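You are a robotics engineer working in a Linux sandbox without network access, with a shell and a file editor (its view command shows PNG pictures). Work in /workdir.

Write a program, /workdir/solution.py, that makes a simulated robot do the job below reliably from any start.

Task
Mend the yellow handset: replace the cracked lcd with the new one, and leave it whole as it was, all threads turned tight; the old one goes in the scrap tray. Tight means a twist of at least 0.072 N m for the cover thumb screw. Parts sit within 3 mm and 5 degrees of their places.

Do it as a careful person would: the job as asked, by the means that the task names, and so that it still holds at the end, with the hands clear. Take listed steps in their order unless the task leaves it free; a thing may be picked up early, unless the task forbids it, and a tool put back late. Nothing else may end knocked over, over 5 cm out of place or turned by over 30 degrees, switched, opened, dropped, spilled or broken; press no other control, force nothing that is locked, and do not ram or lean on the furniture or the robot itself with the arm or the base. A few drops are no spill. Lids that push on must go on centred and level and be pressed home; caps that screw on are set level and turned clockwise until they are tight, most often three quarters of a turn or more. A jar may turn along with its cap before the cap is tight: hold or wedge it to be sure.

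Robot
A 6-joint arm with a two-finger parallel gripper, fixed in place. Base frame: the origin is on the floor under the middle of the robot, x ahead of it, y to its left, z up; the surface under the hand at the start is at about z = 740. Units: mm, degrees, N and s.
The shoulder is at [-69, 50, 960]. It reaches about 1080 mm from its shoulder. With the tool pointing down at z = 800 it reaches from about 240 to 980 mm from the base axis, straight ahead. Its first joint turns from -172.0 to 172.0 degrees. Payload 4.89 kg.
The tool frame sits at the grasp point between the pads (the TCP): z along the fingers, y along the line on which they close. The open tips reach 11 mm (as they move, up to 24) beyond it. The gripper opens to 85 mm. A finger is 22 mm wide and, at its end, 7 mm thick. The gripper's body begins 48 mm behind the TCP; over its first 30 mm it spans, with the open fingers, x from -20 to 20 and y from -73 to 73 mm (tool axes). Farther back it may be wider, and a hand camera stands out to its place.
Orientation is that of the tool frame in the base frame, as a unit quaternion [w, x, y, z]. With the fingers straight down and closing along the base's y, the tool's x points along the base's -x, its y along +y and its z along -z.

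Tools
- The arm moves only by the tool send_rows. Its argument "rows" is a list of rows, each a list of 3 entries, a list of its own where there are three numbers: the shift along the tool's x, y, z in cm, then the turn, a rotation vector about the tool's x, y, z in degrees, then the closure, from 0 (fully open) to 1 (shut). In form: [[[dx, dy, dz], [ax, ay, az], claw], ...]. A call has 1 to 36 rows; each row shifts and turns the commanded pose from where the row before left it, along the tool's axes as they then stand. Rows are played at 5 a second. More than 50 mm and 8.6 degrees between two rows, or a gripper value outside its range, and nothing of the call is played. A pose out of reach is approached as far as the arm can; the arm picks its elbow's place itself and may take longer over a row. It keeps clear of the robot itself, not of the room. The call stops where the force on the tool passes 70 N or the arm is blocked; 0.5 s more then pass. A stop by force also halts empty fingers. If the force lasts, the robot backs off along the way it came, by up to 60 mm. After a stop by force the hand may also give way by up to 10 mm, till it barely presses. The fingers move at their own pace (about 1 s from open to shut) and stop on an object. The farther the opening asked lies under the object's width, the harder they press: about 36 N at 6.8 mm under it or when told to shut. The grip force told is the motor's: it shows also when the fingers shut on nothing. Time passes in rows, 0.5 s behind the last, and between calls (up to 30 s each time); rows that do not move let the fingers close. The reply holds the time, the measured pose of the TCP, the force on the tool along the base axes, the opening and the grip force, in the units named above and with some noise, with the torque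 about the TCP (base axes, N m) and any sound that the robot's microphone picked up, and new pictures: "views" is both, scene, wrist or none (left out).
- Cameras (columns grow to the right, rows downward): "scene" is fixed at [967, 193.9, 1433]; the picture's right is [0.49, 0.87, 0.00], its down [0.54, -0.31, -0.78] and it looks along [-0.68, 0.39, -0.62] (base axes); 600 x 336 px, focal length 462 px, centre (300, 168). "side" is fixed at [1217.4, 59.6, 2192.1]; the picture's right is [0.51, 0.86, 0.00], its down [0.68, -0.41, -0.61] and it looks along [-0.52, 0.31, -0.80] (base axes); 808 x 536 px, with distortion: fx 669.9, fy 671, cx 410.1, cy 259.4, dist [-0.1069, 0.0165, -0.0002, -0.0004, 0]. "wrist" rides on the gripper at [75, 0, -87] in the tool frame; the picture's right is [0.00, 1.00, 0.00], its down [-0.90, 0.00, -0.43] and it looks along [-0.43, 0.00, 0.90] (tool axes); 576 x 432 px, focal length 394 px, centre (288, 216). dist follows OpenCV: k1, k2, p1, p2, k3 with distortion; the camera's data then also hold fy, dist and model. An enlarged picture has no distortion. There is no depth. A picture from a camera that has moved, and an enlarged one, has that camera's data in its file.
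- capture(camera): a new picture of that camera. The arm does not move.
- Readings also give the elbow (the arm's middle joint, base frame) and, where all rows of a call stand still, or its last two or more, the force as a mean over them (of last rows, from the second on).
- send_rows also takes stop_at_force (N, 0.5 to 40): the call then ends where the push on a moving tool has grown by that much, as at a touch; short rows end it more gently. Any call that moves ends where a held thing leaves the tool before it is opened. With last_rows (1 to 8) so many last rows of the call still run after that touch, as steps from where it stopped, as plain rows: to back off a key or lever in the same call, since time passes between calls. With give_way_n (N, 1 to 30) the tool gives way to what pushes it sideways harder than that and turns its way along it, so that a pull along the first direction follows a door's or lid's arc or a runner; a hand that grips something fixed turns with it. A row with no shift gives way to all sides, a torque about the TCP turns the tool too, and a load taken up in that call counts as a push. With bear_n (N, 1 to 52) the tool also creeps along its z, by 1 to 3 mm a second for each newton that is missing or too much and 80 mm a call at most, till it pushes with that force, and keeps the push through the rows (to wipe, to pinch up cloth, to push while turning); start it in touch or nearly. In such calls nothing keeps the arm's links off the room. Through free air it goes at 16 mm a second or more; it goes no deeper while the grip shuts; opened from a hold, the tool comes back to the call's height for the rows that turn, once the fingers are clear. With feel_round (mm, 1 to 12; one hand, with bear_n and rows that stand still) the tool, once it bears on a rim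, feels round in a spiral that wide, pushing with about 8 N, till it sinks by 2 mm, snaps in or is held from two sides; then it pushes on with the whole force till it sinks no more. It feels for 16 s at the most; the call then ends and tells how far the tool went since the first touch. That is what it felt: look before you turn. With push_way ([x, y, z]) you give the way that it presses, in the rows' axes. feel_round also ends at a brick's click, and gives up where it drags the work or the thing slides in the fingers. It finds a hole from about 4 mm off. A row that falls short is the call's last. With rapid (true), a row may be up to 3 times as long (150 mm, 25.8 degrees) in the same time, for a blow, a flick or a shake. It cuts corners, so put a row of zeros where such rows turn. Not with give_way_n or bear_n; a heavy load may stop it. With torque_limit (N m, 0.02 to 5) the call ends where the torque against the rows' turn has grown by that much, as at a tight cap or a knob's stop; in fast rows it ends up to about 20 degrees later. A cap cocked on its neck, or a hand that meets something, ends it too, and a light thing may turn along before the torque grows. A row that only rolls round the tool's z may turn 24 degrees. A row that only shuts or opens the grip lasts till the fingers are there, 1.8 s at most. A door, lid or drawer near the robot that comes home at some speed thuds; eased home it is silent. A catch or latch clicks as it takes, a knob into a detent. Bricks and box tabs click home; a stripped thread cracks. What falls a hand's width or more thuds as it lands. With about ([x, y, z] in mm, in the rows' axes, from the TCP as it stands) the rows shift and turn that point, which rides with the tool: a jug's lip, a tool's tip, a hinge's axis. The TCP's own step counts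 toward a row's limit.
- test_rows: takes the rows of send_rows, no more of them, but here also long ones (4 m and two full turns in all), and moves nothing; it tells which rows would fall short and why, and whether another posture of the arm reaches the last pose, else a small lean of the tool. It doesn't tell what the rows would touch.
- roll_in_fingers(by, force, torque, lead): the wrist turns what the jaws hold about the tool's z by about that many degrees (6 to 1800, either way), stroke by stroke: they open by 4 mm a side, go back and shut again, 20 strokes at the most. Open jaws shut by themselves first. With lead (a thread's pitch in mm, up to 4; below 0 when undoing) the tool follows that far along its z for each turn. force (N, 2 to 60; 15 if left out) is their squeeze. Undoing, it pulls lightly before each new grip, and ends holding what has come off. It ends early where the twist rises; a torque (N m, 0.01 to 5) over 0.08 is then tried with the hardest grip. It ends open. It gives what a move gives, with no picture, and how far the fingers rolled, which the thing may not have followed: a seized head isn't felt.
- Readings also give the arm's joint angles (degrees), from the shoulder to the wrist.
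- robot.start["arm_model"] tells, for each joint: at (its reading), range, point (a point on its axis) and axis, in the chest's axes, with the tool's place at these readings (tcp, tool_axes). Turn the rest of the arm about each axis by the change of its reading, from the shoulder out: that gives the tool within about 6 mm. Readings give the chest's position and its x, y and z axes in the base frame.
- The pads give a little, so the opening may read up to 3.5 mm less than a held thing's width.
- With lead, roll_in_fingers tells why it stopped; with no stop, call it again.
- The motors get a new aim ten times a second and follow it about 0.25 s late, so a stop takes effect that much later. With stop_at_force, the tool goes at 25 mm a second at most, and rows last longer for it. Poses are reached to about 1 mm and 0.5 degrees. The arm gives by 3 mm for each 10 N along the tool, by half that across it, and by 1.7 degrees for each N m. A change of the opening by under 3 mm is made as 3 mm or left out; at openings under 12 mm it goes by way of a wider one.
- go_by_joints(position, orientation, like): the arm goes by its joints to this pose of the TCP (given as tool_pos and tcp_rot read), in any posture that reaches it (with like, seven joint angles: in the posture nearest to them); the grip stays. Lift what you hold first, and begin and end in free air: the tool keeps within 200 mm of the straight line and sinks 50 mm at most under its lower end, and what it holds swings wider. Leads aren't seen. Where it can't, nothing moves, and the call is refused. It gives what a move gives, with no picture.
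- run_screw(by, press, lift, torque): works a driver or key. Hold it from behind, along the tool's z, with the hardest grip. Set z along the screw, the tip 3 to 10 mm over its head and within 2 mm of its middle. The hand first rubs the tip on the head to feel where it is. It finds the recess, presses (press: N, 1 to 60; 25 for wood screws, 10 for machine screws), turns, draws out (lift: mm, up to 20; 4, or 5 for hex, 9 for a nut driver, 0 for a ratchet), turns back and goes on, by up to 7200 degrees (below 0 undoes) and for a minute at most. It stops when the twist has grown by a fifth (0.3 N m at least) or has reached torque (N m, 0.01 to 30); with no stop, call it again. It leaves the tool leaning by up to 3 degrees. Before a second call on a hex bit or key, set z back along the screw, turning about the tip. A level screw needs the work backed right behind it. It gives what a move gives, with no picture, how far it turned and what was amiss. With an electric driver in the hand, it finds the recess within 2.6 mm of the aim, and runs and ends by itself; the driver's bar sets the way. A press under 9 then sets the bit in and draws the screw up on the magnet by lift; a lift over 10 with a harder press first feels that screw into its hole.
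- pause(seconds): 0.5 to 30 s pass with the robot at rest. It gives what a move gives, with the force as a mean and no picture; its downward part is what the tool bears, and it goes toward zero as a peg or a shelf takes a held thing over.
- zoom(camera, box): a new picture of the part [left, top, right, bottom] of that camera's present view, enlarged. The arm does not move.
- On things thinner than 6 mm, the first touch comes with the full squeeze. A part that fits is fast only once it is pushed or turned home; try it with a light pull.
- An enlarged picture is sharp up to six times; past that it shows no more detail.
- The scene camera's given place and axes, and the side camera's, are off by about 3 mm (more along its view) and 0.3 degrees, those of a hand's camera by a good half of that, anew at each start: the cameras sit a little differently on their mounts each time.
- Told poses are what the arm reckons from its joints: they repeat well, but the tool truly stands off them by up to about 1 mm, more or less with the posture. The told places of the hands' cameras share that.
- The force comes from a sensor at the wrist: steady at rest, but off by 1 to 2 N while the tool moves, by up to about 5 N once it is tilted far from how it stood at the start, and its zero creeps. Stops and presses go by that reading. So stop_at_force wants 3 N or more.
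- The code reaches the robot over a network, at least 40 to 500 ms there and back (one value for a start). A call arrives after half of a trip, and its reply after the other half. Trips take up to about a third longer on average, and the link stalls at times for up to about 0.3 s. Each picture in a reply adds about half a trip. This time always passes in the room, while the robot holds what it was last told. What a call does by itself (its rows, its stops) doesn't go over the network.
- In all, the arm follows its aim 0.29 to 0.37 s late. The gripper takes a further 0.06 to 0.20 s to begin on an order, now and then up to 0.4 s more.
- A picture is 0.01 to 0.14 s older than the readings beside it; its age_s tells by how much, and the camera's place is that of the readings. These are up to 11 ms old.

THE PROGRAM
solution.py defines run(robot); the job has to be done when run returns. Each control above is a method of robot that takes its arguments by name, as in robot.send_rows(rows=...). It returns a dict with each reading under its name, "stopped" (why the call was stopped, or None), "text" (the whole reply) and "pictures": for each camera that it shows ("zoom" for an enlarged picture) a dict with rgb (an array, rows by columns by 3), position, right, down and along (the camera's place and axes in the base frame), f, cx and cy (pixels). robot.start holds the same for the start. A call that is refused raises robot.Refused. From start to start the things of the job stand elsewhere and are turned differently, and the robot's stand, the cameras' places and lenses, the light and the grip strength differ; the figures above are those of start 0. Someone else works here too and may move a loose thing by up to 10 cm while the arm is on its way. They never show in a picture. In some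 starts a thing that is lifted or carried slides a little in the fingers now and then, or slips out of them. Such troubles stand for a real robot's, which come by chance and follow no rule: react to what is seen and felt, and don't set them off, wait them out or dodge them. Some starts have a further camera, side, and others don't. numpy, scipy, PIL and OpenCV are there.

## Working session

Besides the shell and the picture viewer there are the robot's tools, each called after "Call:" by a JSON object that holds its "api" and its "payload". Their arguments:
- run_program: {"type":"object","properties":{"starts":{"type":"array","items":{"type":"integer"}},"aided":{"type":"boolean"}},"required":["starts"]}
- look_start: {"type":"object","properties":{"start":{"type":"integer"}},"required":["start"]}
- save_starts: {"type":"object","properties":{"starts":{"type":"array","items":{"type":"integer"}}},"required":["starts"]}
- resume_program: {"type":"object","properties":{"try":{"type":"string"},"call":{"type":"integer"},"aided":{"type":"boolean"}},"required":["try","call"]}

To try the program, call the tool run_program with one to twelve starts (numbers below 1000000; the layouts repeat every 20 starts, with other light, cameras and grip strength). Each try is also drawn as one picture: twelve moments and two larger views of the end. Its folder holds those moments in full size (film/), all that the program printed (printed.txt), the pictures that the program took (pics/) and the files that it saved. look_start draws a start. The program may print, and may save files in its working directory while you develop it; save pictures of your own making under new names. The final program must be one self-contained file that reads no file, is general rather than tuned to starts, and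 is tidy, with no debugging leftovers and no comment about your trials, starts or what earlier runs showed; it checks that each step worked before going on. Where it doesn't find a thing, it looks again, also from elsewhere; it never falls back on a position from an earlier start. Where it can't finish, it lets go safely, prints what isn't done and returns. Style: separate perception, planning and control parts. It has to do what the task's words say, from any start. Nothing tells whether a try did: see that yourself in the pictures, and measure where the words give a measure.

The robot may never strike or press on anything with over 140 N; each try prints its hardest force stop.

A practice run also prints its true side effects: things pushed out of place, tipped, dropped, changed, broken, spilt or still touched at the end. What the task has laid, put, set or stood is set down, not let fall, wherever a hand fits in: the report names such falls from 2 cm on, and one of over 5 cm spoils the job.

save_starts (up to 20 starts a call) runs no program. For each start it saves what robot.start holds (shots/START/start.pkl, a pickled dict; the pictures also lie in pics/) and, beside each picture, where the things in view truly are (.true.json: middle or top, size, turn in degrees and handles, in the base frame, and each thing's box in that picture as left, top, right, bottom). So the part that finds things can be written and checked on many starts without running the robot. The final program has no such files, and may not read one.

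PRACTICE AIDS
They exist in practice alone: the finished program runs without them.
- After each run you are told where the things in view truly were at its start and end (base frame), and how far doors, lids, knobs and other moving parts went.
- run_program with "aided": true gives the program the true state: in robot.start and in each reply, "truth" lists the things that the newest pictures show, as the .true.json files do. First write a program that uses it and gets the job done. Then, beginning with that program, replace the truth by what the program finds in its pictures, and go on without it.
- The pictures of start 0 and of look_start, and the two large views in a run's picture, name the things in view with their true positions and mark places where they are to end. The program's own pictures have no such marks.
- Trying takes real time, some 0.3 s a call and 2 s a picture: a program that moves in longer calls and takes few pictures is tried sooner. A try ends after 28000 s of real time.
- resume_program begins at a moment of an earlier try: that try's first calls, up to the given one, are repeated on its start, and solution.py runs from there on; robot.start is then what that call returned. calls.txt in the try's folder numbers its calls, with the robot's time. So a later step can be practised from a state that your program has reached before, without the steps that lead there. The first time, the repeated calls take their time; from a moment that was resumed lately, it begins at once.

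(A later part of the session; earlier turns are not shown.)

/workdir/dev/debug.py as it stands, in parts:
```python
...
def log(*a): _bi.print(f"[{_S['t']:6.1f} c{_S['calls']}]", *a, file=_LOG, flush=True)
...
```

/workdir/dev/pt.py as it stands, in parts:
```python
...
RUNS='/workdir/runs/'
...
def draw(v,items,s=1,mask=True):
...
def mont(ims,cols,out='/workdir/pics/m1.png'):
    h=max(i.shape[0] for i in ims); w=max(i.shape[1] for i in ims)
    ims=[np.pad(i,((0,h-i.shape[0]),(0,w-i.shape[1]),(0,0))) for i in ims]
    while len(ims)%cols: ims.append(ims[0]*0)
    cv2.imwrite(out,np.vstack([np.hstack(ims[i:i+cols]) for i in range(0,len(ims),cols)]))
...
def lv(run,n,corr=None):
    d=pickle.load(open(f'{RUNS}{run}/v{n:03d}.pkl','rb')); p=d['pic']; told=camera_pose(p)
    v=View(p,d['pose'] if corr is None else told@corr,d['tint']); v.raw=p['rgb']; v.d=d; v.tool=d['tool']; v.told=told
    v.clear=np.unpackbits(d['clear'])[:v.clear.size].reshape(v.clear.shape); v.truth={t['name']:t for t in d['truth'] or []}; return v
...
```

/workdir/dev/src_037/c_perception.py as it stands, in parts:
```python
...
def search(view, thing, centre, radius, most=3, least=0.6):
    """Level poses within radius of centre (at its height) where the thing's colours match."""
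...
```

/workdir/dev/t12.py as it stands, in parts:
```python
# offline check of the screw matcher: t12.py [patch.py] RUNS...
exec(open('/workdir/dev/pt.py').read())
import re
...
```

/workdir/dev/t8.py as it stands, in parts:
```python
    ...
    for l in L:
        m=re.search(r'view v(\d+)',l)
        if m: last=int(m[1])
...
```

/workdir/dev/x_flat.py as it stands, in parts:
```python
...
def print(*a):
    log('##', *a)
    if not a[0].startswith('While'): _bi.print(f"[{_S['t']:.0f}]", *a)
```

```bash
cd /workdir && cat dev/src/e_control.py; cat dev/debug.py; cat dev/resume.sh dev/lg.sh dev/sl.sh; cat dev/pt.py
```

```text
# ======================================================================================
# Control
# ======================================================================================

# Paces, in mm a row.
BRISK, STEADY, SLOW, CREEP = 45.0, 20.0, 4.0, 1.0

# How close the arm is to get, in mm.
ROUGHLY, CLOSELY = 2.0, 1.0

# Sideways offsets to try, one after another, where something catches.
DITHER = [(radius * np.cos(angle), radius * np.sin(angle))
          for radius, count in ((0, 1), (0.7, 5), (1.4, 7))
          for angle in np.arange(count) * 2 * np.pi / count + radius]


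class Dropped(Setback):
    """What the fingers held has left them."""


class Arm:
    """Moves the arm by rows. These are relative, so it keeps track of the pose it has asked for."""

    def __init__(self, robot):
        self.robot = robot
        self.holding = None     # the width of what is in the fingers
        self.popped = False     # whether something was heard to come out of its clips
        self.note(robot.start)
        self.kinematics = Kinematics(robot.start, self.tool)
        self.aim = self.tool
        self.claw = 1 - min(self.gap, FULL_GAP) / FULL_GAP

    def note(self, reply):
        w, x, y, z = reply["tcp_rot"]
        self.reply, self.tool = reply, shift(*reply["tool_pos"])
        self.tool[:3, :3] = Rotation.from_quat([x, y, z, w]).as_matrix()
        self.gap, self.joints = reply["finger_gap"], np.array(reply["joint angles"])
        self.popped |= "heard: pop" in reply["text"]
        return reply["stopped"]

    def row_to(self, pose):
        """Move the aim to a pose by one row, rounded as the arm rounds it."""
        step = inv(self.aim) @ pose
        move, turn = (place_of(step) / 10).round(2), turn_of(step).round(1)
        self.aim = self.aim @ shift(*(10 * move)) @ spin(*turn)
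        return [move.tolist(), turn.tolist(), self.claw]

    def follow(self, poses, **options):
        """Play a row to each pose in turn; returns why the arm stopped, if it did."""
        for first in range(0, len(poses), 36):
            rows = [self.row_to(pose) for pose in poses[first:first + 36]]
            stopped = self.note(self.robot.send_rows(rows=rows, **options))
            if stopped:
                self.aim = self.tool
            if self.holding and self.gap < self.holding - 4:
                self.holding = None
                raise Dropped("it slipped out of the fingers")
            if stopped:
                return stopped
        return None

    def picture(self):
        """A picture from the hand camera, together with a fresh reading of the tool's pose."""
        self.follow([self.aim], views="wrist")
        return self.reply["pictures"]["wrist"]

    def way_to(self, target, pace, start=None):
        """Poses along the straight way, turning the way round that the last joint allows."""
        start = self.aim if start is None else start
        (lean, yaw), (last_lean, last_yaw) = lean_and_yaw(start), lean_and_yaw(target)
        turn = wrap(last_yaw - yaw)
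        if abs(turn) > 3:
            here, there = self.kinematics.solve(start), self.kinematics.solve(target)
            if there is None:
                raise Setback("a pose is out of reach")
            change = there - (self.joints if here is None else here)
            turn += 360 * round((change[0] - change[6] - turn) / 360)
        first = np.r_[place_of(start), lean]
        step = np.r_[place_of(target), last_lean] - first
        count = int(max(np.linalg.norm(step[:3]) / pace, (abs(turn) + np.linalg.norm(step[3:])) / 8.4)) + 1
        return [nudge(first + share * step) @ spin(z=yaw + share * turn) @ DOWN
                for share in np.arange(1, count + 1) / count]

    def go(self, *targets, pace=BRISK, within=ROUGHLY):
        """Go through free air to each target in turn, and make up for falling short of the last."""
        for _ in range(4):
            way = [self.aim]
            for target in targets:
                way += self.way_to(target, pace, way[-1])
            stopped = self.follow(way[1:])
            if stopped:
                raise Setback(f"the arm was stopped on its way ({stopped})")
            rest = inv(self.tool) @ way[-1]
            miss = max(np.linalg.norm(place_of(rest)), 1.5 * np.linalg.norm(turn_of(rest)))
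            if miss < within:
                return
            self.aim, targets = self.tool, targets[-1:]
        if miss > ROUGHLY:
            raise Setback("the arm does not get to where it is sent")

    def rise(self, height, pace=STEADY):
        self.go(raised(self.aim, height), pace=pace)

    def feel(self, move, force, creep=6.0):
        """Shift by a vector, the last part of it at a creep. True if something was touched."""
        length = np.linalg.norm(move)
        start, unit = self.aim, np.array(move) / length
        middle = shift(*(unit * max(0.0, length - creep))) @ start
        way = self.way_to(middle, SLOW) + self.way_to(shift(*move) @ start, CREEP, middle)
        if not self.follow(way, stop_at_force=force):
            return False
        on_line = shift(*(unit * ((place_of(self.tool) - place_of(start)) @ unit))) @ start
        if np.linalg.norm(place_of(on_line) - place_of(self.tool)) < 2.5:
            self.aim = on_line
        return True

    def lower_to(self, height, force, creep=6.0):
        return self.feel((0, 0, min(height - self.aim[2, 3], -0.5)), force, creep)

    def draw_up_to(self, height):
        """Draw the load straight up; where it catches, try again a little to the side."""
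        line = self.aim
        for x, y in DITHER:
            if x or y:
                self.follow([shift(x, y, 0) @ at_height(line, self.aim[2, 3] - 0.5)])
            if not self.feel((0, 0, max(0.5, height - self.aim[2, 3])), force=4.5, creep=40):
                return True
        return False

    def feel_in(self, target):
        """Lower the load into a close fit; where it meets a rim, try again a little to the side.
        True if it came to rest with the tool at the target's height."""
        above, height = self.aim[2, 3], target[2, 3]
        for x, y in DITHER[:1] + DITHER:
            self.go(shift(x, y, 0) @ at_height(target, above), pace=SLOW, within=CLOSELY)
            if not self.lower_to(height - 6, force=4, creep=40):
                return False
            if self.tool[2, 3] < height + 1.9:
                return True
            above = self.tool[2, 3] + 2.5
            self.go(at_height(self.aim, above))
        return False

    def press(self, force, way=(0, 0, 0)):
        """Bear on what the tool touches, and keep bearing on it along a way."""
        self.follow([self.aim] * 10 + self.way_to(shift(*way) @ self.aim, 2 * CREEP), bear_n=force)
        self.aim = self.tool

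    def jaws(self, gap):
        self.holding = None
        self.claw = float(np.clip(1 - gap / FULL_GAP, 0, 1))
        self.follow([self.aim])

    def grasp(self, width, squeeze, within=2.5):
        """Shut the fingers to squeeze mm under a thing's width. True if they found it."""
        self.jaws(width - squeeze)
        if abs(self.gap - width) < within:
            self.holding = self.gap
        return self.holding is not None

    def roll_to(self, angle, lead=0.0, **options):
        """Turn the last joint to an angle, advancing by lead mm for each turn clockwise as seen
        from above. True if something stopped it."""
        turn = angle - self.joints[6]
        turns = np.linspace(0, turn, int(abs(turn) / 23) + 2)[1:]
        way = [self.aim @ shift(z=lead * by / 360) @ spin(z=by) for by in turns]
        return bool(self.follow(way, rapid=bool(abs(turn) > 8.4), **options))

    @property
    def twist(self):
        """The torque on the tool about the vertical."""
        return self.reply["torque"][2]

    def resting_twist(self):
        readings = []
        for _ in range(3):
            self.note(self.robot.pause(seconds=0.5))
            readings.append(self.twist)
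        return float(np.mean(readings))




# ---------------------------------------------------------------- development hooks
import pickle as _pk, builtins as _bi, traceback as _tb
np.set_printoptions(precision=2, suppress=True, linewidth=200)
_LOG = open('log.txt', 'w'); _S = {'n': 0, 't': 0, 'truth': {}, 'calls': 0, 'step': 0}
_ALL = (COVER, CHASSIS, BOARD, NEW_LCD, OLD_LCD, STAND, TRAY, SHORT_REST, LONG_REST, *SCREWS)
def log(*a): _bi.print(f"[{_S['t']:6.1f} c{_S['calls']}]", *a, file=_LOG, flush=True)
def print(*a): _bi.print(f"[{_S['t']:.0f}]", *a); log('##', *a)
def _show(T):
    r = turn_of(spin(z=-yaw_of(T)) @ (T if T[2, 2] > 0 else T @ DOWN)); return f"{place_of(T)} y{yaw_of(T):.2f} t{r[0]:.1f},{r[1]:.1f}"
class _Robot:
    def __init__(s, r): s.r = r; s.start = r.start; s.Refused = r.Refused
    def __getattr__(s, k):
        f = getattr(s.r, k)
        def g(**kw):
            if k == 'send_rows' and _S.get('light'): kw = dict(kw)
            rep = f(**kw); _S['calls'] += 1; _S['t'] = rep.get('t', _S['t']); _S['rep'] = rep
            if rep.get('truth') and k != 'zoom': _S['screws'] = [t for t in rep['truth'] if 'thumb screw' in t['name']]
            if 'tool_pos' in rep:
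                ex = [l for l in rep['text'].split('\n') if not l.startswith(('t:', 'tool_pos', 'tcp_rot', 'wrist_force', 'torque:', 'finger_', 'elbow', 'chest', 'joint', 'mean force'))]
                _S['line'] = f"    {k}{len(kw.get('rows', []))} { {a: b for a, b in kw.items() if a not in ('rows', 'push_way') and b} or ''} j6={rep['joint angles'][6]} F={rep['wrist_force']} Tz={rep['torque'][2]} gap={rep['finger_gap']} ff={rep['finger_force']} " + ' '.join(ex)
                if k != 'send_rows': log(_S.pop('line'))
            return rep
        return g
_follow = Arm.follow
def _f(self, poses, **o):
    r = None
    for i in range(0, len(poses), 36):
        try: r = _follow(self, poses[i:i + 36], **o)
        finally:
            last = poses[i:i + 36][-1]
            if 'views' not in o or self.reply['stopped']: log(f"p={place_of(self.tool).round(1)} e={(place_of(self.tool) - place_of(last)).round(1)} {wrap(yaw_of(self.tool) - yaw_of(last)):.1f}", _S.pop('line', ''))
        if r: break
    return r
Arm.follow = _f
_view = Cameras.view; _enl = Cameras.enlarged
Cameras.enlarged = lambda self, *a: _v(self, 'zoom', a)
def _v(self, camera='wrist', a=None):
    v = _enl(self, *a) if a else _view(self, camera); _S['n'] += 1; rep = _S['rep']; pic = rep['pictures'][camera]; n = f"v{_S['n']:03d}"
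    job = _S['job']; b = job.bench
    _pk.dump(dict(pic=pic, truth=rep.get('truth'), pose=v.pose, tint=v.tint, clear=np.packbits(v.clear), gap=self.arm.gap, tool=v.tool, mount=self.mount, point=a and a[1].mean(0), places=a and a[1], screws=b and [b.poses[s] for s in SCREWS], known=dict(_S['truth']), true_screws=_S.get('screws'),
                  handset=b and b.handset, poses=b and {t.name: p for t, p in b.poses.items()}, load=job.load and (job.load.name, job.held)), open(n + '.pkl', 'wb'))
    for t in rep.get('truth') or []: _S['truth'][t['name']] = t
    v.name = n; log('  view', n, camera); return v
Cameras.view = _v
_NAMES = {'back cover': 'handset back cover', 'chassis': 'handset chassis', 'new LCD': 'new lcd', 'screw stand': 'screw stand', 'scrap tray': 'scrap tray', 'main board': 'main board', 'old LCD': 'cracked lcd'}
def _truth(thing):
    for k, t in _S['truth'].items():
        if _NAMES.get(thing.name, '?') in k: return f"truth {t.get('centre')} y{t.get('yaw')} t{t.get('tilt')}"
    return ''
_fit = fit
def fit(thing, guess, views, slack, *a, **k):
    f = _fit(thing, guess, views, slack, *a, **k)
    log(f"      fit {thing.name} {[getattr(v,'name','') for v in views]} {_show(f.pose)} sup {f.support:.2f} seen {f.seen:.2f}"); return f
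def _scr(p): return f"{apply(p, (0, 0, 8))} slant {slant_of(p):.0f} heading {yaw_of(p):.0f}"
def _trs(): return str([(t['centre'], t['tilt']) for t in _S.get('screws', [])])
_seek = seek_screw; _fits = fit_screw
def seek_screw(view, centres):
    f = _seek(view, centres); log(f"      seek {view.name} {f.score:.2f} {f.centre} {f.axis}" + (" NEAR" if any(np.linalg.norm((centres - t['centre'])[:, :2], axis=1).min() < 1 for t in _S.get('screws', [])) else "")); return f
def fit_screw(views, rough):
    f = _fits(views, rough); log(f"      FITSCREW {[v.name for v in views]} {f[0]:.2f} {_scr(f[1])} truth {_trs()}"); return f
_turn = Bench.plan_turn
def _pt(self, screw, hole):
    r = _turn(self, screw, hole)
    log('  PLAN', r and f"pick lean {tilt_of(r[0] @ r[1].tool):.0f} place lean {tilt_of(r[2] @ r[1].tool):.0f} {_scr(r[2])}"); return r
Bench.plan_turn = _pt
def _wrap(cls, name):
    f = getattr(cls, name)
    def g(self, *a, **k):
        d = lambda x: x.name if isinstance(x, Thing) else _show(x) if isinstance(x, np.ndarray) and x.shape == (4, 4) else f"Grip({_show(x.tool)} w{x.width} o{x.opening})" if isinstance(x, Grip) else str([t.name for t in x]) if isinstance(x, list) and x and isinstance(x[0], Thing) else str(x)[:60]
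        log('>', name, *map(d, a)); r = f(self, *a, **k)
        if name == 'check_load': log('< held', _show(self.held @ DOWN))
        if name == 'measure_handset': log('< handset', _show(self.bench.handset), 'mount', place_of(self.cameras.mount))
        if r is not None: log('<', name, d(r), _truth(a[0]) if a and isinstance(a[0], Thing) else '')
        return r
    setattr(cls, name, g)
for _n in ('survey locate confirm pick check_load set_down let_go measure_handset lay_aside scrap_old_lcd put_in take_out_screw put_in_screw insert tighten make_safe '
           'feel_height feel_screw unscrew fetch_screw run_down lift_clear withdraw find_screw measure_screw retrieve pick_fallen stow_screw restore_loose_parts check_screw turn_over draw_free').split():
    if hasattr(Repair, _n): _wrap(Repair, _n)
for _n in 'plan_grip plan_drag plan_spot plan_scrap_place'.split(): _wrap(Bench, _n)
for _n in 'feel_in'.split(): _wrap(Arm, _n)
def _plain(x):
    if isinstance(x, Thing): return ('THING', _ALL.index(x))
    if type(x) is dict: return {_plain(k): _plain(v) for k, v in x.items()}
    if type(x) in (list, set): return type(x)(_plain(v) for v in x)
    return x
def _back(x):
    if type(x) is tuple and x and isinstance(x[0], str) and x[0] == 'THING': return _ALL[x[1]]
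    if type(x) is dict: return {_back(k): _back(v) for k, v in x.items()}
    if type(x) in (list, set): return type(x)(_back(v) for v in x)
    return x
def _own(o): return _plain({k: v for k, v in vars(o).items() if k != 'reply' and not isinstance(v, (_Robot, Arm, Kinematics, Cameras, Bench, View))})
def _save(job):
    _pk.dump(dict(S={k: _S[k] for k in ('calls', 'step', 't', 'n')}, job=_own(job), arm=_own(job.arm), kin=_own(job.kinematics), cam=_own(job.cameras), bench=job.bench and {k: v for k, v in _own(job.bench).items() if k != 'cells'}), open(f"state_c{_S['calls']}.pkl", 'wb'))
    log(f"=== STATE c{_S['calls']} step {_S['step']}")
_RESUME = None
_init = Repair.__init__
def _i(self, robot):
    _S['job'] = self
    if _RESUME: robot.start['pictures'] = {'wrist': dict(position=[0, 0, 0], right=[1, 0, 0], down=[0, 1, 0], along=[0, 0, 1])}
    _init(self, robot)
    if _RESUME:
        st = _pk.loads(_RESUME); _S.update(st['S']); _S['skip'] = _S['step']
        vars(self).update(_back(st['job'])); vars(self.arm).update(_back(st['arm'])); vars(self.kinematics).update(st['kin']); vars(self.cameras).update(st['cam'])
        self.bench = Bench(self.kinematics, st['bench']['handset']); vars(self.bench).update(_back(st['bench'])); _S['resafe'] = st.get('safe')
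Repair.__init__ = _i
_steps = Repair.steps
def _st(self):
    for i, (name, step) in enumerate(_steps(self)):
        if i < _S.get('skip', 0): continue
        _S['step'] = i
        if _S.pop('resafe', None): self.make_safe()
        _save(self); yield name, step
Repair.steps = _st
_safe = Repair.make_safe
def _ms(self):
    _save(self); st = _pk.load(open(f"state_c{_S['calls']}.pkl", 'rb')); st['safe'] = True; _pk.dump(st, open(f"state_c{_S['calls']}.pkl", 'wb')); return _safe(self)
Repair.make_safe = _ms
_run = run
def run(robot):
    try: _run(_Robot(robot))
    except Exception: log(_tb.format_exc()); raise
#!/bin/sh
# resume.sh RUN CALL [extra files]: build a debug solution that goes on from a saved state
cd /workdir; r=$1; c=$2; shift 2
python -c "
import base64,zlib
print('import base64 as _b, zlib as _z\n_RESUME = _z.decompress(_b.b64decode(%r))'%base64.b64encode(zlib.compress(open('runs/$r/state_c$c.pkl','rb').read())))" > /tmp/resume_state.py
sh dev/build.sh dev/debug.py /tmp/resume_state.py "$@"
#!/bin/sh
# lg.sh run from_t to_t : log excerpt, duplicates and poor fits folded
awk -v a=$2 -v b=$3 '{t=substr($0,2,6)+0} t>=a && t<=b' /workdir/runs/$1/log.txt | sed -e 's/; the commanded pose.*//' -e 's/the force on the tool changed by as much as was asked/FORCE/' -e "s/'stop_at_force'/saf/" -e 's/send_rows/r/' -e 's/  */ /g' | awk '/ fit /{k=$0; sub(/ y-?[0-9].*/,"",k); n=split($0,w," "); if (w[n-2]+0<'${4:-0.5}') next; if (k==last) next; last=k} {print}' | cut -c1-190
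#!/bin/sh
# sl.sh RUN : the screw-retrieval lines of a log
grep -E "INJECT|NEAR|FITSCREW|PLAN|##|plan_plain|Traceback|Error|feel_in (True|False)" /workdir/runs/$1/log.txt | sed -e "s/\['v\([0-9]*\)', [^]]*\]/v\1/" -e 's/\.0\([],]\)/\1/g' -e 's/  */ /g' | cut -c1-170
# offline helpers
import sys,pickle,time,glob,json
exec(''.join(open(f).read() for f in sorted(glob.glob('/workdir/dev/src/[a-d]_*.py'))))
np.set_printoptions(precision=2,suppress=True,linewidth=200)
RUNS='/workdir/runs/'
MOUNT=np.eye(4); MOUNT[:3,3]=75,0,-87
_a=np.radians(25.4); MOUNT[:3,:3]=np.array([[0,1,0],[-np.cos(_a),0,-np.sin(_a)],[-np.sin(_a),0,np.cos(_a)]]).T
def mkview(f,gap=85,tint=None,corr=np.eye(4)):
    d=pickle.load(open(RUNS+f+'.pkl','rb')); p=d['pic']; c=camera_pose(p)
    v=View(p,c@corr,table_tint(p['rgb']) if tint is None else tint); v.tool=c@inv(MOUNT); v.hide_fingers(v.tool,gap); v.rep=d['rep']; v.raw=p['rgb']; return v
def tint_of(f): return table_tint(pickle.load(open(RUNS+f+'.pkl','rb'))['pic']['rgb'])
PAL={0:(0,0,0),TABLE:(120,160,190),GREY:(230,230,230),DARK:(60,60,60),YELLOW:(0,230,255),ORANGE:(0,130,255),RED:(0,0,220),GREEN:(0,200,0),CYAN:(220,200,0),BLUE:(255,0,0),OTHER:(255,0,255)}
def classes(v):
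    o=np.zeros(v.rgb.shape,'u1')
    for k,c in PAL.items(): o[v.colours==k]=c
    return o
def draw(v,items,s=1,mask=True):
    im=v.raw[:,:,::-1].copy(); im=(255*(im/255.)**0.7).astype('u1')
    if mask: im[v.clear==0]=im[v.clear==0]//2+np.array([60,0,60],'u1')
    im=cv2.resize(im,None,fx=s,fy=s,interpolation=cv2.INTER_CUBIC)
    for th,T in items:
        pts,tg,ac,n=match_edges(v,th.edges,T,0.8)
        for p in v.project(apply(T,th.edges.points)): cv2.circle(im,tuple(np.round((p+.5)*s-.5).astype(int)),0 if s==1 else 1,(0,0,255),-1)
        pp=v.project(apply(T,pts)); ok=np.abs(((pp-tg)*ac).sum(1))<0.5
        for p in pp[ok]: cv2.circle(im,tuple(np.round((p+.5)*s-.5).astype(int)),0 if s==1 else 1,(0,255,0),-1)
    return im
def mont(ims,cols,out='/workdir/pics/m1.png'):
    h=max(i.shape[0] for i in ims); w=max(i.shape[1] for i in ims)
    ims=[np.pad(i,((0,h-i.shape[0]),(0,w-i.shape[1]),(0,0))) for i in ims]
    while len(ims)%cols: ims.append(ims[0]*0)
    cv2.imwrite(out,np.vstack([np.hstack(ims[i:i+cols]) for i in range(0,len(ims),cols)]))
def show(T): 
    r=turn_of(spin(z=-yaw_of(T))@T); return f"{place_of(T)} yaw {yaw_of(T):.2f} tilt {r[0]:.1f},{r[1]:.1f}"
def sf(f): return f"{show(f.pose)} sup {f.support:.2f} seen {f.seen:.2f}"
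def resid(th,pairs,verbose=True):
    # mean signed miss per straight/round edge group: positive = found edge lies outside the model's
    E=th.edges; keys=[]
    for p,n in zip(E.points,E.normals):
        keys.append((round(float(n[0])),round(float(n[1])),round(float(p@n),1),float(p[2])) if max(abs(n))>0.9999 else ('circ',int(np.sign(n[0]))*(abs(n[0])>.7),int(np.sign(n[1]))*(abs(n[1])>.7),round(p[0]/20)))
    out={}
    for v,T in pairs:
        pts,tg,ac,_=match_edges(v,E,T,0.8); m=-((v.project(apply(T,pts))-tg)*ac).sum(1); d={}
        for p,mm in zip(pts,m):
            k=keys[int(np.argmin(np.abs(E.points-p).sum(1)))]; d.setdefault(k,[]).append(mm)
        for k in dict.fromkeys(keys): out.setdefault(k,[]).append(np.median(d[k]) if len(d.get(k,[]))>=3 else np.nan)
    for k,v in out.items():
        if not np.all(np.isnan(v)): print('  ',k,np.array(v))
def lv(run,n,corr=None):
    d=pickle.load(open(f'{RUNS}{run}/v{n:03d}.pkl','rb')); p=d['pic']; told=camera_pose(p)
    v=View(p,d['pose'] if corr is None else told@corr,d['tint']); v.raw=p['rgb']; v.d=d; v.tool=d['tool']; v.told=told
    v.clear=np.unpackbits(d['clear'])[:v.clear.size].reshape(v.clear.shape); v.truth={t['name']:t for t in d['truth'] or []}; return v
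def collected(run):
    out={}
    for l in open(f'{RUNS}{run}/log.txt'):
        if 'COLLECTED' in l:
            w=l.split('COLLECTED ')[1].strip(); out.setdefault(w[:-5],[]).append(int(w[-3:]))
    return out
THINGS={t.name:t for t in (COVER,CHASSIS,BOARD,NEW_LCD,OLD_LCD,STAND,TRAY,SHORT_REST,LONG_REST)}
```

```bash
cd /workdir && ls runs/ | tail -30 | tr '\n' ' '; ls runs/039_start101 | grep -v '^v[0-9]' | grep -v state | tr '\n' ' '; for s in 101 103 104 111; do echo "== $s"; grep -E "INJECT|##|plan_drag|< locate" runs/039_start$s/log.txt | tail -14 | cut -c1-200; done
```

```text
032_start16 033_start43 034_start43 035_start43 036_start15 037_start100 037_start101 037_start102 037_start103 037_start104 037_start105 037_start106 037_start107 037_start108 037_start109 037_start110 037_start111 038_start107 039_start100 039_start101 039_start102 039_start103 039_start104 039_start105 039_start106 039_start107 039_start108 039_start109 039_start110 039_start111 calls.txt film film.png log.txt pics printed.txt solution.py == 101
[ 410.4 c173] ## While taking off the back cover: the fingers did not get hold of the back cover.
[ 419.8 c179] < locate [440.93 478.09 739.84] y4.34 t-0.0,-0.0 truth [440.0, 478.0, 745.0] y4.0 t0
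[ 435.3 c184] ## While taking off the back cover: the fingers did not get hold of the back cover.
[ 444.8 c190] < locate [440.48 479.25 739.84] y4.11 t-0.0,0.0 truth [440.0, 479.0, 745.0] y4.0 t0
[ 459.7 c195] ## While taking off the back cover: the fingers did not get hold of the back cover.
[ 469.1 c201] < locate [440.9  479.97 739.84] y4.39 t-0.0,-0.0 truth [440.0, 480.0, 745.0] y4.0 t0
[ 484.1 c206] ## While taking off the back cover: the fingers did not get hold of the back cover.
[ 492.6 c212] < locate [441.02 480.49 739.84] y3.93 t-0.0,-0.0 truth [441.0, 481.0, 745.0] y4.0 t0
[ 508.9 c217] ## While taking off the back cover: the fingers did not get hold of the back cover.
[ 518.1 c223] < locate [440.88 479.83 739.83] y4.17 t-0.0,-0.0 truth [441.0, 481.0, 745.0] y4.0 t0
[ 533.6 c228] ## While taking off the back cover: the fingers did not get hold of the back cover.
[ 543.2 c234] < locate [441.32 480.69 739.84] y4.02 t-0.0,-0.0 truth [441.0, 481.0, 745.0] y4.0 t0
[ 558.6 c239] ## While taking off the back cover: the fingers did not get hold of the back cover.
[ 558.6 c239] ## Not done, from taking off the back cover on: it went wrong again and again.
== 103
[ 476.7 c192] ## While taking off the back cover: the fingers did not get hold of the back cover.
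[ 485.9 c198] < locate [ 58.6  735.74 757.8 ] y-50.13 t37.2,0.2 truth [56.0, 734.0, 761.0] y-50.0 t37
[ 499.1 c204] ## While taking off the back cover: the fingers did not get hold of the back cover.
[ 508.9 c210] < locate [ 58.87 735.5  756.48] y-49.78 t36.9,-0.3 truth [56.0, 734.0, 761.0] y-50.0 t37
[ 508.9 c210] > plan_drag back cover -45.269464235417374
[ 508.9 c210] < plan_drag (array([[ -0.65,   0.76,   0.  ,  54.25],
[ 530.8 c215] ## While taking off the back cover: there was no room for the fingers at the back cover.
[ 545.8 c225] < locate [ 43.17 753.37 758.19] y-51.51 t37.3,0.4 truth [41.0, 751.0, 761.0] y-51.0 t37
[ 561.1 c230] ## While taking off the back cover: the fingers did not get hold of the back cover.
[ 570.5 c236] < locate [ 43.64 753.25 757.87] y-51.63 t37.2,0.2 truth [41.0, 751.0, 761.0] y-51.0 t37
[ 582.6 c241] ## While taking off the back cover: the fingers did not get hold of the back cover.
[ 592.5 c247] < locate [ 42.75 753.6  758.12] y-55.25 t37.6,0.3 truth [40.0, 752.0, 761.0] y-55.0 t38
[ 608.2 c252] ## While taking off the back cover: the fingers did not get hold of the back cover.
[ 608.2 c252] ## Not done, from taking off the back cover on: it went wrong again and again.
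== 104
[1250.0 c550] ## While fitting the back cover: there was no room for the fingers at the back cover.
[1259.5 c556] < locate [343.93 464.02 757.88] y3.24 t40.6,-0.2 truth [344.0, 461.0, 762.0] y3.0 t41
[1259.5 c556] > plan_drag back cover -0.0959629598302007
[1259.5 c556] < plan_drag (array([[ -1.  ,  -0.06,   0.  , 344.26],
[1275.9 c560] ## While fitting the back cover: there was no room for the fingers at the back cover.
[1285.2 c566] < locate [344.25 464.69 758.05] y3.80 t40.7,-0.3 truth [344.0, 461.0, 762.0] y4.0 t41
[1285.2 c566] > plan_drag back cover -0.0959629598302007
[1285.2 c566] < plan_drag (array([[ -0.07,   1.  ,   0.  , 344.63],
[1303.7 c570] ## While fitting the back cover: there was no room for the fingers at the back cover.
[1315.2 c576] < locate [345.99 465.62 758.39] y4.23 t41.1,-0.1 truth [346.0, 463.0, 762.0] y4.0 t41
[1315.2 c576] > plan_drag back cover -0.0959629598302007
[1315.2 c576] < plan_drag (array([[ -0.07,   1.  ,   0.  , 346.47],
[1333.6 c580] ## While fitting the back cover: there was no room for the fingers at the back cover.
[1333.6 c580] ## Not done, from fitting the back cover on: it went wrong again and again.
== 111
[ 429.6 c192] ## While taking off the back cover: the fingers did not get hold of the back cover.
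[ 438.3 c198] < locate [490.37 457.32 757.3 ] y0.02 t37.5,-0.2 truth [490.0, 454.0, 761.0] y0.0 t37
[ 449.6 c204] ## While taking off the back cover: the fingers did not get hold of the back cover.
[ 458.7 c210] < locate [490.46 457.31 757.46] y0.19 t37.7,-0.4 truth [490.0, 454.0, 761.0] y0.0 t38
[ 469.9 c215] ## While taking off the back cover: the fingers did not get hold of the back cover.
[ 478.9 c221] < locate [490.01 457.49 758.36] y-0.19 t38.0,0.2 truth [490.0, 454.0, 761.0] y0.0 t38
[ 478.9 c221] > plan_drag back cover -0.09194667152761497
[ 478.9 c221] < plan_drag (array([[ -1.  ,   0.  ,   0.  , 490.02],
[ 492.7 c225] ## While taking off the back cover: there was no room for the fingers at the back cover.
[ 501.2 c231] < locate [484.67 457.48 758.05] y-0.05 t38.0,-0.1 truth [484.0, 454.0, 761.0] y0.0 t38
[ 501.2 c231] > plan_drag back cover -0.09194667152761497
[ 501.2 c231] < plan_drag (array([[ -1.  ,   0.  ,   0.  , 484.65],
[ 518.5 c235] ## While taking off the back cover: there was no room for the fingers at the back cover.
[ 518.5 c235] ## Not done, from taking off the back cover on: it went wrong again and again.
```

```bash
cd /workdir && grep -n "handset \[" runs/039_start101/log.txt | cut -c1-150; sh dev/lg.sh 039_start101 478 510 0.8
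```

```text
8:[   7.2 c4] > measure_handset [439.38 554.18 770.45] y0.02 t-0.2,-0.1
26:[  28.9 c13] < handset [440.24 554.53 739.82] y0.18 t0.0,0.0 mount [ 73.52  -0.52 -86.99]
[ 479.2 c204] p=[433.4 479.4 780.4] e=[ 0.3 -0.2 0. ] 0.0 r3 j6=34.9 F=[0.2, -0.4, 0.9] Tz=0.01 gap=62.4 ff=0.0 
[ 481.8 c205] p=[433.4 479.6 766.6] e=[ 0.4 -0.1 0.2] 0.1 r9 {saf: 4} j6=35.0 F=[-0.1, -0.3, 0.0] Tz=0.01 gap=62.4 ff=0.2 
[ 484.1 c206] p=[433.8 480.3 771.7] e=[0.7 0.6 5.3] 0.1 r1 j6=35.0 F=[-0.2, -0.2, 0.8] Tz=0.0 gap=49.6 ff=0.5 stopped in row 1: the held thing left the tool
[ 484.1 c206] ## While taking off the back cover: the fingers did not get hold of the back cover.
[ 484.1 c206] === STATE c206 step 4
[ 484.1 c206] > make_safe
[ 484.1 c206] > let_go
[ 485.5 c207] p=[433.8 480.2 771.6] e=[ 0. -0.1 -0.1] 0.0 r1 j6=35.0 F=[-0.2, -0.1, 0.0] Tz=0.01 gap=60.8 ff=0.0 
[ 487.0 c208] p=[434.1 480.4 801.6] e=[ 0.4 0.2 -0.1] 0.0 r3 j6=35.0 F=[-0.1, -0.6, -0.5] Tz=0.0 gap=60.8 ff=0.0 
[ 487.0 c208] > lay_aside back cover
[ 487.0 c208] > locate back cover
[ 488.7 c209] p=[432.5 439.6 854.8] e=[-0.2 0.1 -0.1] 0.0 r4 j6=31.9 F=[0.3, -0.4, 0.1] Tz=0.0 gap=85.2 ff=0.0 
[ 489.8 c210] view v041 wrist
[ 491.6 c211] p=[426.6 519.5 854.7] e=[-0.1 0.2 -0.2] -0.1 r4 j6=38.4 F=[-0.7, -1.1, -0.1] Tz=0.0 gap=85.2 ff=0.0 
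[ 492.6 c212] view v042 wrist
[ 492.6 c212] fit back cover ['v041', 'v042'] [440.59 480.68 740.76] y3.91 t0.5,0.1 sup 0.98 seen 0.73
[ 492.6 c212] fit back cover ['v041', 'v042'] [441.02 480.49 739.84] y3.93 t-0.0,-0.0 sup 0.87 seen 0.73
[ 492.6 c212] < locate [441.02 480.49 739.84] y3.93 t-0.0,-0.0 truth [441.0, 481.0, 745.0] y4.0 t0
[ 492.6 c212] > plan_grip back cover [441.02 480.49 739.84] y3.93 t-0.0,-0.0 0.18352494467566172
[ 492.6 c212] < plan_grip Grip([-18. 0. 26.52] y-0.00 t0.0,-0.0 w56 o62) truth [441.0, 481.0, 745.0] y4.0 t0
[ 492.6 c212] > pick back cover Grip([-18. 0. 26.52] y-0.00 t0.0,-0.0 w56 o62)
[ 501.1 c213] p=[423.2 478.9 796.5] e=[ 0.1 -0.4 0.1] -0.2 r4 j6=36.1 F=[0.1, -0.5, 0.2] Tz=0.01 gap=62.4 ff=0.1 
[ 501.1 c213] > confirm back cover
[ 502.2 c214] view v043 wrist
[ 502.2 c214] fit back cover ['v043'] [441.57 480.54 739.85] y3.87 t-0.0,-0.0 sup 0.95 seen 0.93
[ 502.2 c214] < confirm [441.57 480.54 739.85] y3.87 t-0.0,-0.0 truth [441.0, 481.0, 745.0] y4.0 t0
[ 503.9 c215] p=[423.4 479.4 780.3] e=[-0.2 0.1 -0.1] -0.1 r3 j6=36.1 F=[0.0, -0.8, 0.7] Tz=0.01 gap=62.4 ff=0.1 
[ 506.6 c216] p=[423.4 479.4 766.2] e=[-0.2 0. -0.2] -0.1 r9 {saf: 4} j6=36.1 F=[-0.2, -0.5, 1.1] Tz=0.0 gap=62.4 ff=0.0 
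[ 508.9 c217] p=[424.7 479.1 772. ] e=[ 1.1 -0.3 5.6] 0.0 r1 j6=36.1 F=[0.1, -1.7, 13.2] Tz=0.02 gap=46.0 ff=2.8 
[ 508.9 c217] ## While taking off the back cover: the fingers did not get hold of the back cover.
[ 508.9 c217] === STATE c217 step 4
[ 508.9 c217] > make_safe
[ 508.9 c217] > let_go
```

```bash
cd /workdir && cat > /tmp/v.py <<'E'
exec(open('/workdir/dev/pt.py').read())
import re
ims=[]
for s in (101,103,104,111,105,110,106,107,108):
    run=f'039_start{s}'
    L=open(RUNS+run+'/log.txt').read().split('\n')
    # first view after the last INJECT
    i=max(k for k,l in enumerate(L) if 'INJECT' in l)
    vs=[int(m.group(1)) for l in L[i:] for m in [re.search(r'view v(\d+)',l)] if m]
    v=lv(run,vs[0]); im=draw(v,[],mask=False); cv2.putText(im,f'{s} v{vs[0]}',(5,20),0,0.7,(0,0,255),2); ims.append(im)
mont(ims,3)
E
python /tmp/v.py
```

```text
(no output)
```

View /workdir/pics/m1.png

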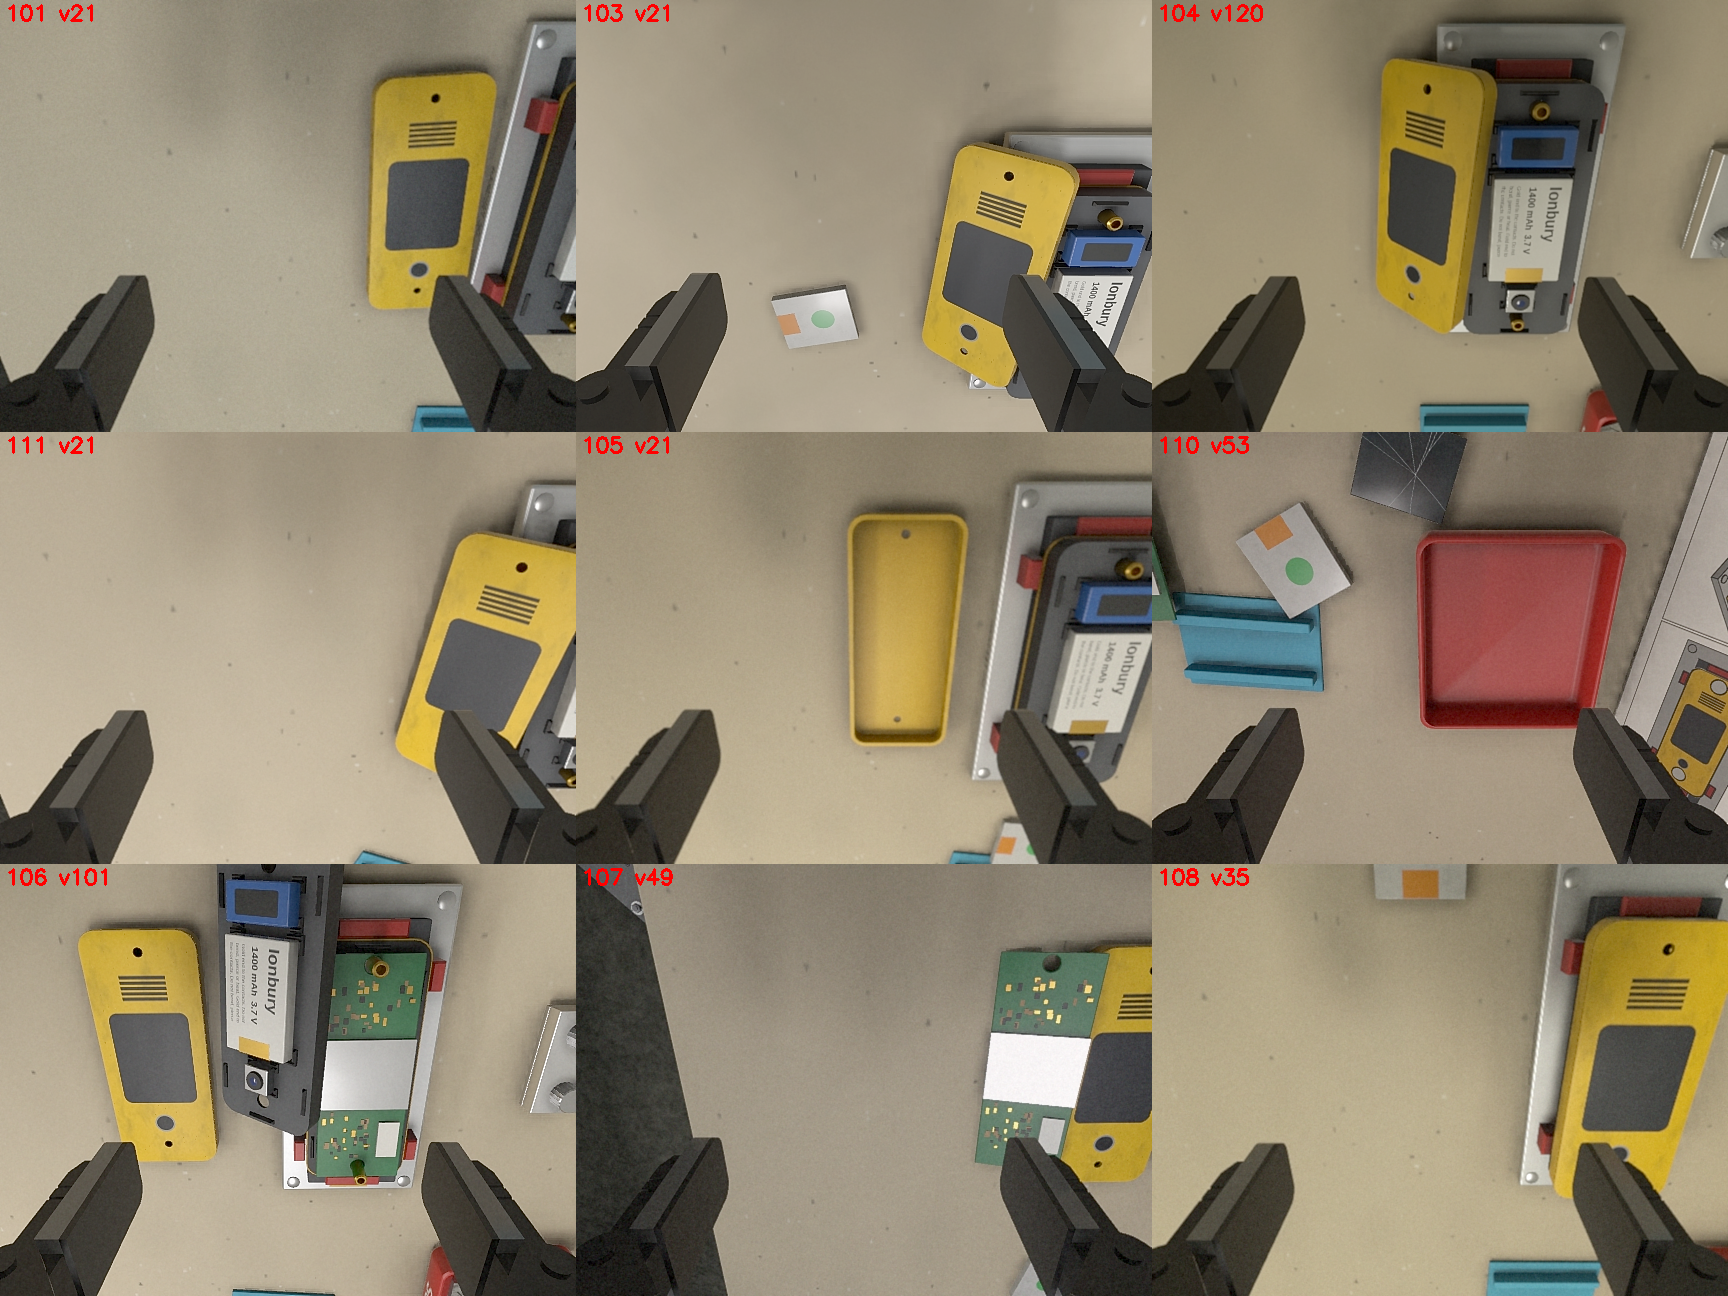

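```bash
cd /workdir && for s in 106 107 108; do echo "== $s"; grep "< handset" runs/039_start$s/log.txt | cut -c1-80; grep -E "INJECT|##|< plan_drag|< plan_grip|< locate" runs/039_start$s/log.txt | tail -12 | cut -c1-170; done; t=$(grep "##" runs/039_start108/log.txt | tail -3 | head -1 | cut -c2-7); sh dev/lg.sh 039_start108 $(python -c "print($t+9,$t+40)") 0.8 | head -30
```

```text
== 106
[  31.1 c13] < handset [490.18 553.96 739.32] y0.01 t0.0,0.0 mount [ 73.93   1.3
[ 820.0 c342] < locate [494.36 455.37 749.42] y0.34 t-0.1,0.1 truth [494.0, 456.0, 753.0] y0.0 t0
[ 820.0 c342] < plan_grip Grip([ 0.    0.   22.57] y-0.00 t0.0,-0.0 w46 o57) truth [494.0, 456.0, 753.0] y0.0 t0
[ 837.6 c349] === INJECT main board 1 8
[ 839.4 c350] ## While fitting the main board: injected.
[ 855.3 c360] < locate [494.35 455.82 749.49] y0.17 t0.1,-0.1 truth [494.0, 457.0, 753.0] y0.0 t0
[ 855.3 c360] < plan_grip Grip([ 0.    0.   22.57] y-0.00 t0.0,-0.0 w46 o57) truth [494.0, 457.0, 753.0] y0.0 t0
[ 894.9 c377] < locate [490.16 553.85 765.32] y0.26 t-0.0,0.0 truth [490.0, 555.0, 768.0] y0.0 t0
[ 903.2 c381] < locate [287.37 425.3  739.34] y0.07 t0.0,-0.0 truth [288.0, 426.0, 747.0] y0.0 t0
[ 903.2 c381] < plan_grip Grip([ 0.    0.   23.02] y-0.00 t0.0,-0.0 w56 o67) truth [288.0, 426.0, 747.0] y0.0 t0
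[ 921.8 c388] === INJECT chassis 13 17
[ 926.1 c389] ## While fitting the chassis: injected.
[ 980.0 c414] ## Not done, from fitting the chassis on: the chassis is not to be found.
== 107
[  26.6 c13] < handset [240.35 604.97 739.62] y0.09 t0.0,0.0 mount [ 74.45   0.2
[ 623.3 c282] < plan_drag (array([[ -0.99,   0.12,   0.  , 303.09],
[ 637.7 c286] ## While taking off the main board: there was no room for the fingers at the main board.
[ 646.6 c292] < locate [315.15 418.36 744.42] y-7.25 t13.7,0.0 truth [315.0, 418.0, 747.0] y-7.0 t13
[ 646.6 c292] < plan_drag (array([[ -0.99,   0.13,   0.  , 315.03],
[ 660.9 c296] ## While taking off the main board: there was no room for the fingers at the main board.
[ 670.3 c303] < locate [327.   417.88 744.69] y-7.33 t13.7,0.2 truth [327.0, 417.0, 747.0] y-7.0 t13
[ 670.3 c303] < plan_drag (array([[ -0.99,   0.13,   0.  , 326.89],
[ 685.7 c308] ## While taking off the main board: there was no room for the fingers at the main board.
[ 694.8 c314] < locate [338.21 417.34 745.24] y-7.59 t13.6,0.5 truth [338.0, 417.0, 747.0] y-7.0 t13
[ 694.8 c314] < plan_grip Grip([ 0.    0.   23.37] y-0.00 t0.0,-0.0 w46 o57) truth [338.0, 417.0, 747.0] y-7.0 t13
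[ 705.0 c319] ## While taking off the main board: the fingers did not get hold of the main board.
[ 705.0 c319] ## Not done, from taking off the main board on: it went wrong again and again.
== 108
[  29.7 c13] < handset [340.22 505.24 740.02] y0.21 t0.0,0.0 mount [ 74.59   2.1
[ 641.8 c258] < plan_drag (array([[ -1.  ,   0.  ,   0.  , 340.83],
[ 675.7 c263] ## While taking off the back cover: there was no room for the fingers at the back cover.
[ 689.4 c273] < locate [341.06 498.38 773.04] y0.10 t0.0,-0.0 truth [341.0, 498.0, 778.0] y0.0 t0
[ 689.4 c273] < plan_drag (array([[ -1.  ,  -0.  ,   0.  , 341.06],
[ 720.6 c278] ## While taking off the back cover: there was no room for the fingers at the back cover.
[ 734.0 c288] < locate [340.99 498.31 773.04] y0.08 t-0.0,-0.0 truth [341.0, 498.0, 778.0] y0.0 t0
[ 734.0 c288] < plan_drag (array([[ -1.  ,  -0.  ,   0.  , 340.99],
[ 769.1 c293] ## While taking off the back cover: there was no room for the fingers at the back cover.
[ 782.7 c303] < locate [341.   498.42 773.02] y0.07 t0.0,-0.0 truth [341.0, 498.0, 778.0] y0.0 t0
[ 782.7 c303] < plan_drag (array([[ -1.  ,  -0.  ,   0.  , 341.  ],
[ 817.7 c308] ## While taking off the back cover: there was no room for the fingers at the back cover.
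[ 817.7 c308] ## Not done, from taking off the back cover on: it went wrong again and again.
[ 779.3 c300] p=[331.1 455.8 887.9] e=[ 0.8 -0.4 -0.1] -0.1 r3 j6=44.7 F=[0.4, -0.5, 0.4] Tz=-0.04 gap=84.8 ff=0.1 
[ 780.2 c301] view v069 wrist
[ 781.8 c302] p=[331.4 536.2 888.2] e=[ 1.1 -0. 0.2] -0.1 r4 j6=50.4 F=[0.2, -0.8, -0.2] Tz=-0.04 gap=84.8 ff=0.1 
[ 782.7 c303] view v070 wrist
[ 782.7 c303] fit back cover ['v069', 'v070'] [341.04 498.44 772.93] y0.10 t0.4,-0.1 sup 1.00 seen 0.73
[ 782.7 c303] fit back cover ['v069', 'v070'] [341.03 498.44 772.94] y0.10 t0.4,-0.1 sup 1.00 seen 0.73
[ 782.7 c303] fit back cover ['v069', 'v070'] [341.04 498.44 772.93] y0.10 t0.4,-0.1 sup 1.00 seen 0.73
[ 782.7 c303] fit back cover ['v069', 'v070'] [341. 498.42 773.02] y0.07 t0.0,-0.0 sup 0.99 seen 0.73
[ 782.7 c303] < locate [341. 498.42 773.02] y0.07 t0.0,-0.0 truth [341.0, 498.0, 778.0] y0.0 t0
[ 782.7 c303] > plan_grip back cover [341. 498.42 773.02] y0.07 t0.0,-0.0 0.21047586522518802
[ 782.7 c303] > draw_free back cover
[ 782.7 c303] > plan_drag back cover 0.21047586522518802
[ 782.7 c303] < plan_drag (array([[ -1. , -0. , 0. , 341. ],
[ 799.6 c304] p=[341.4 498. 838. ] e=[ 0.4 -0.4 0.4] -0.2 r4 j6=47.0 F=[0.0, -0.7, 0.1] Tz=-0.02 gap=8.3 ff=0.1 
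[ 805.0 c305] p=[341.3 498.3 807.4] e=[ 0.3 -0.1 9.8] -0.2 r30 {saf: 3.5} j6=47.1 F=[0.1, -0.6, 0.7] Tz=-0.03 gap=8.3 ff=0.0 stopped in row 23: FORCE
```

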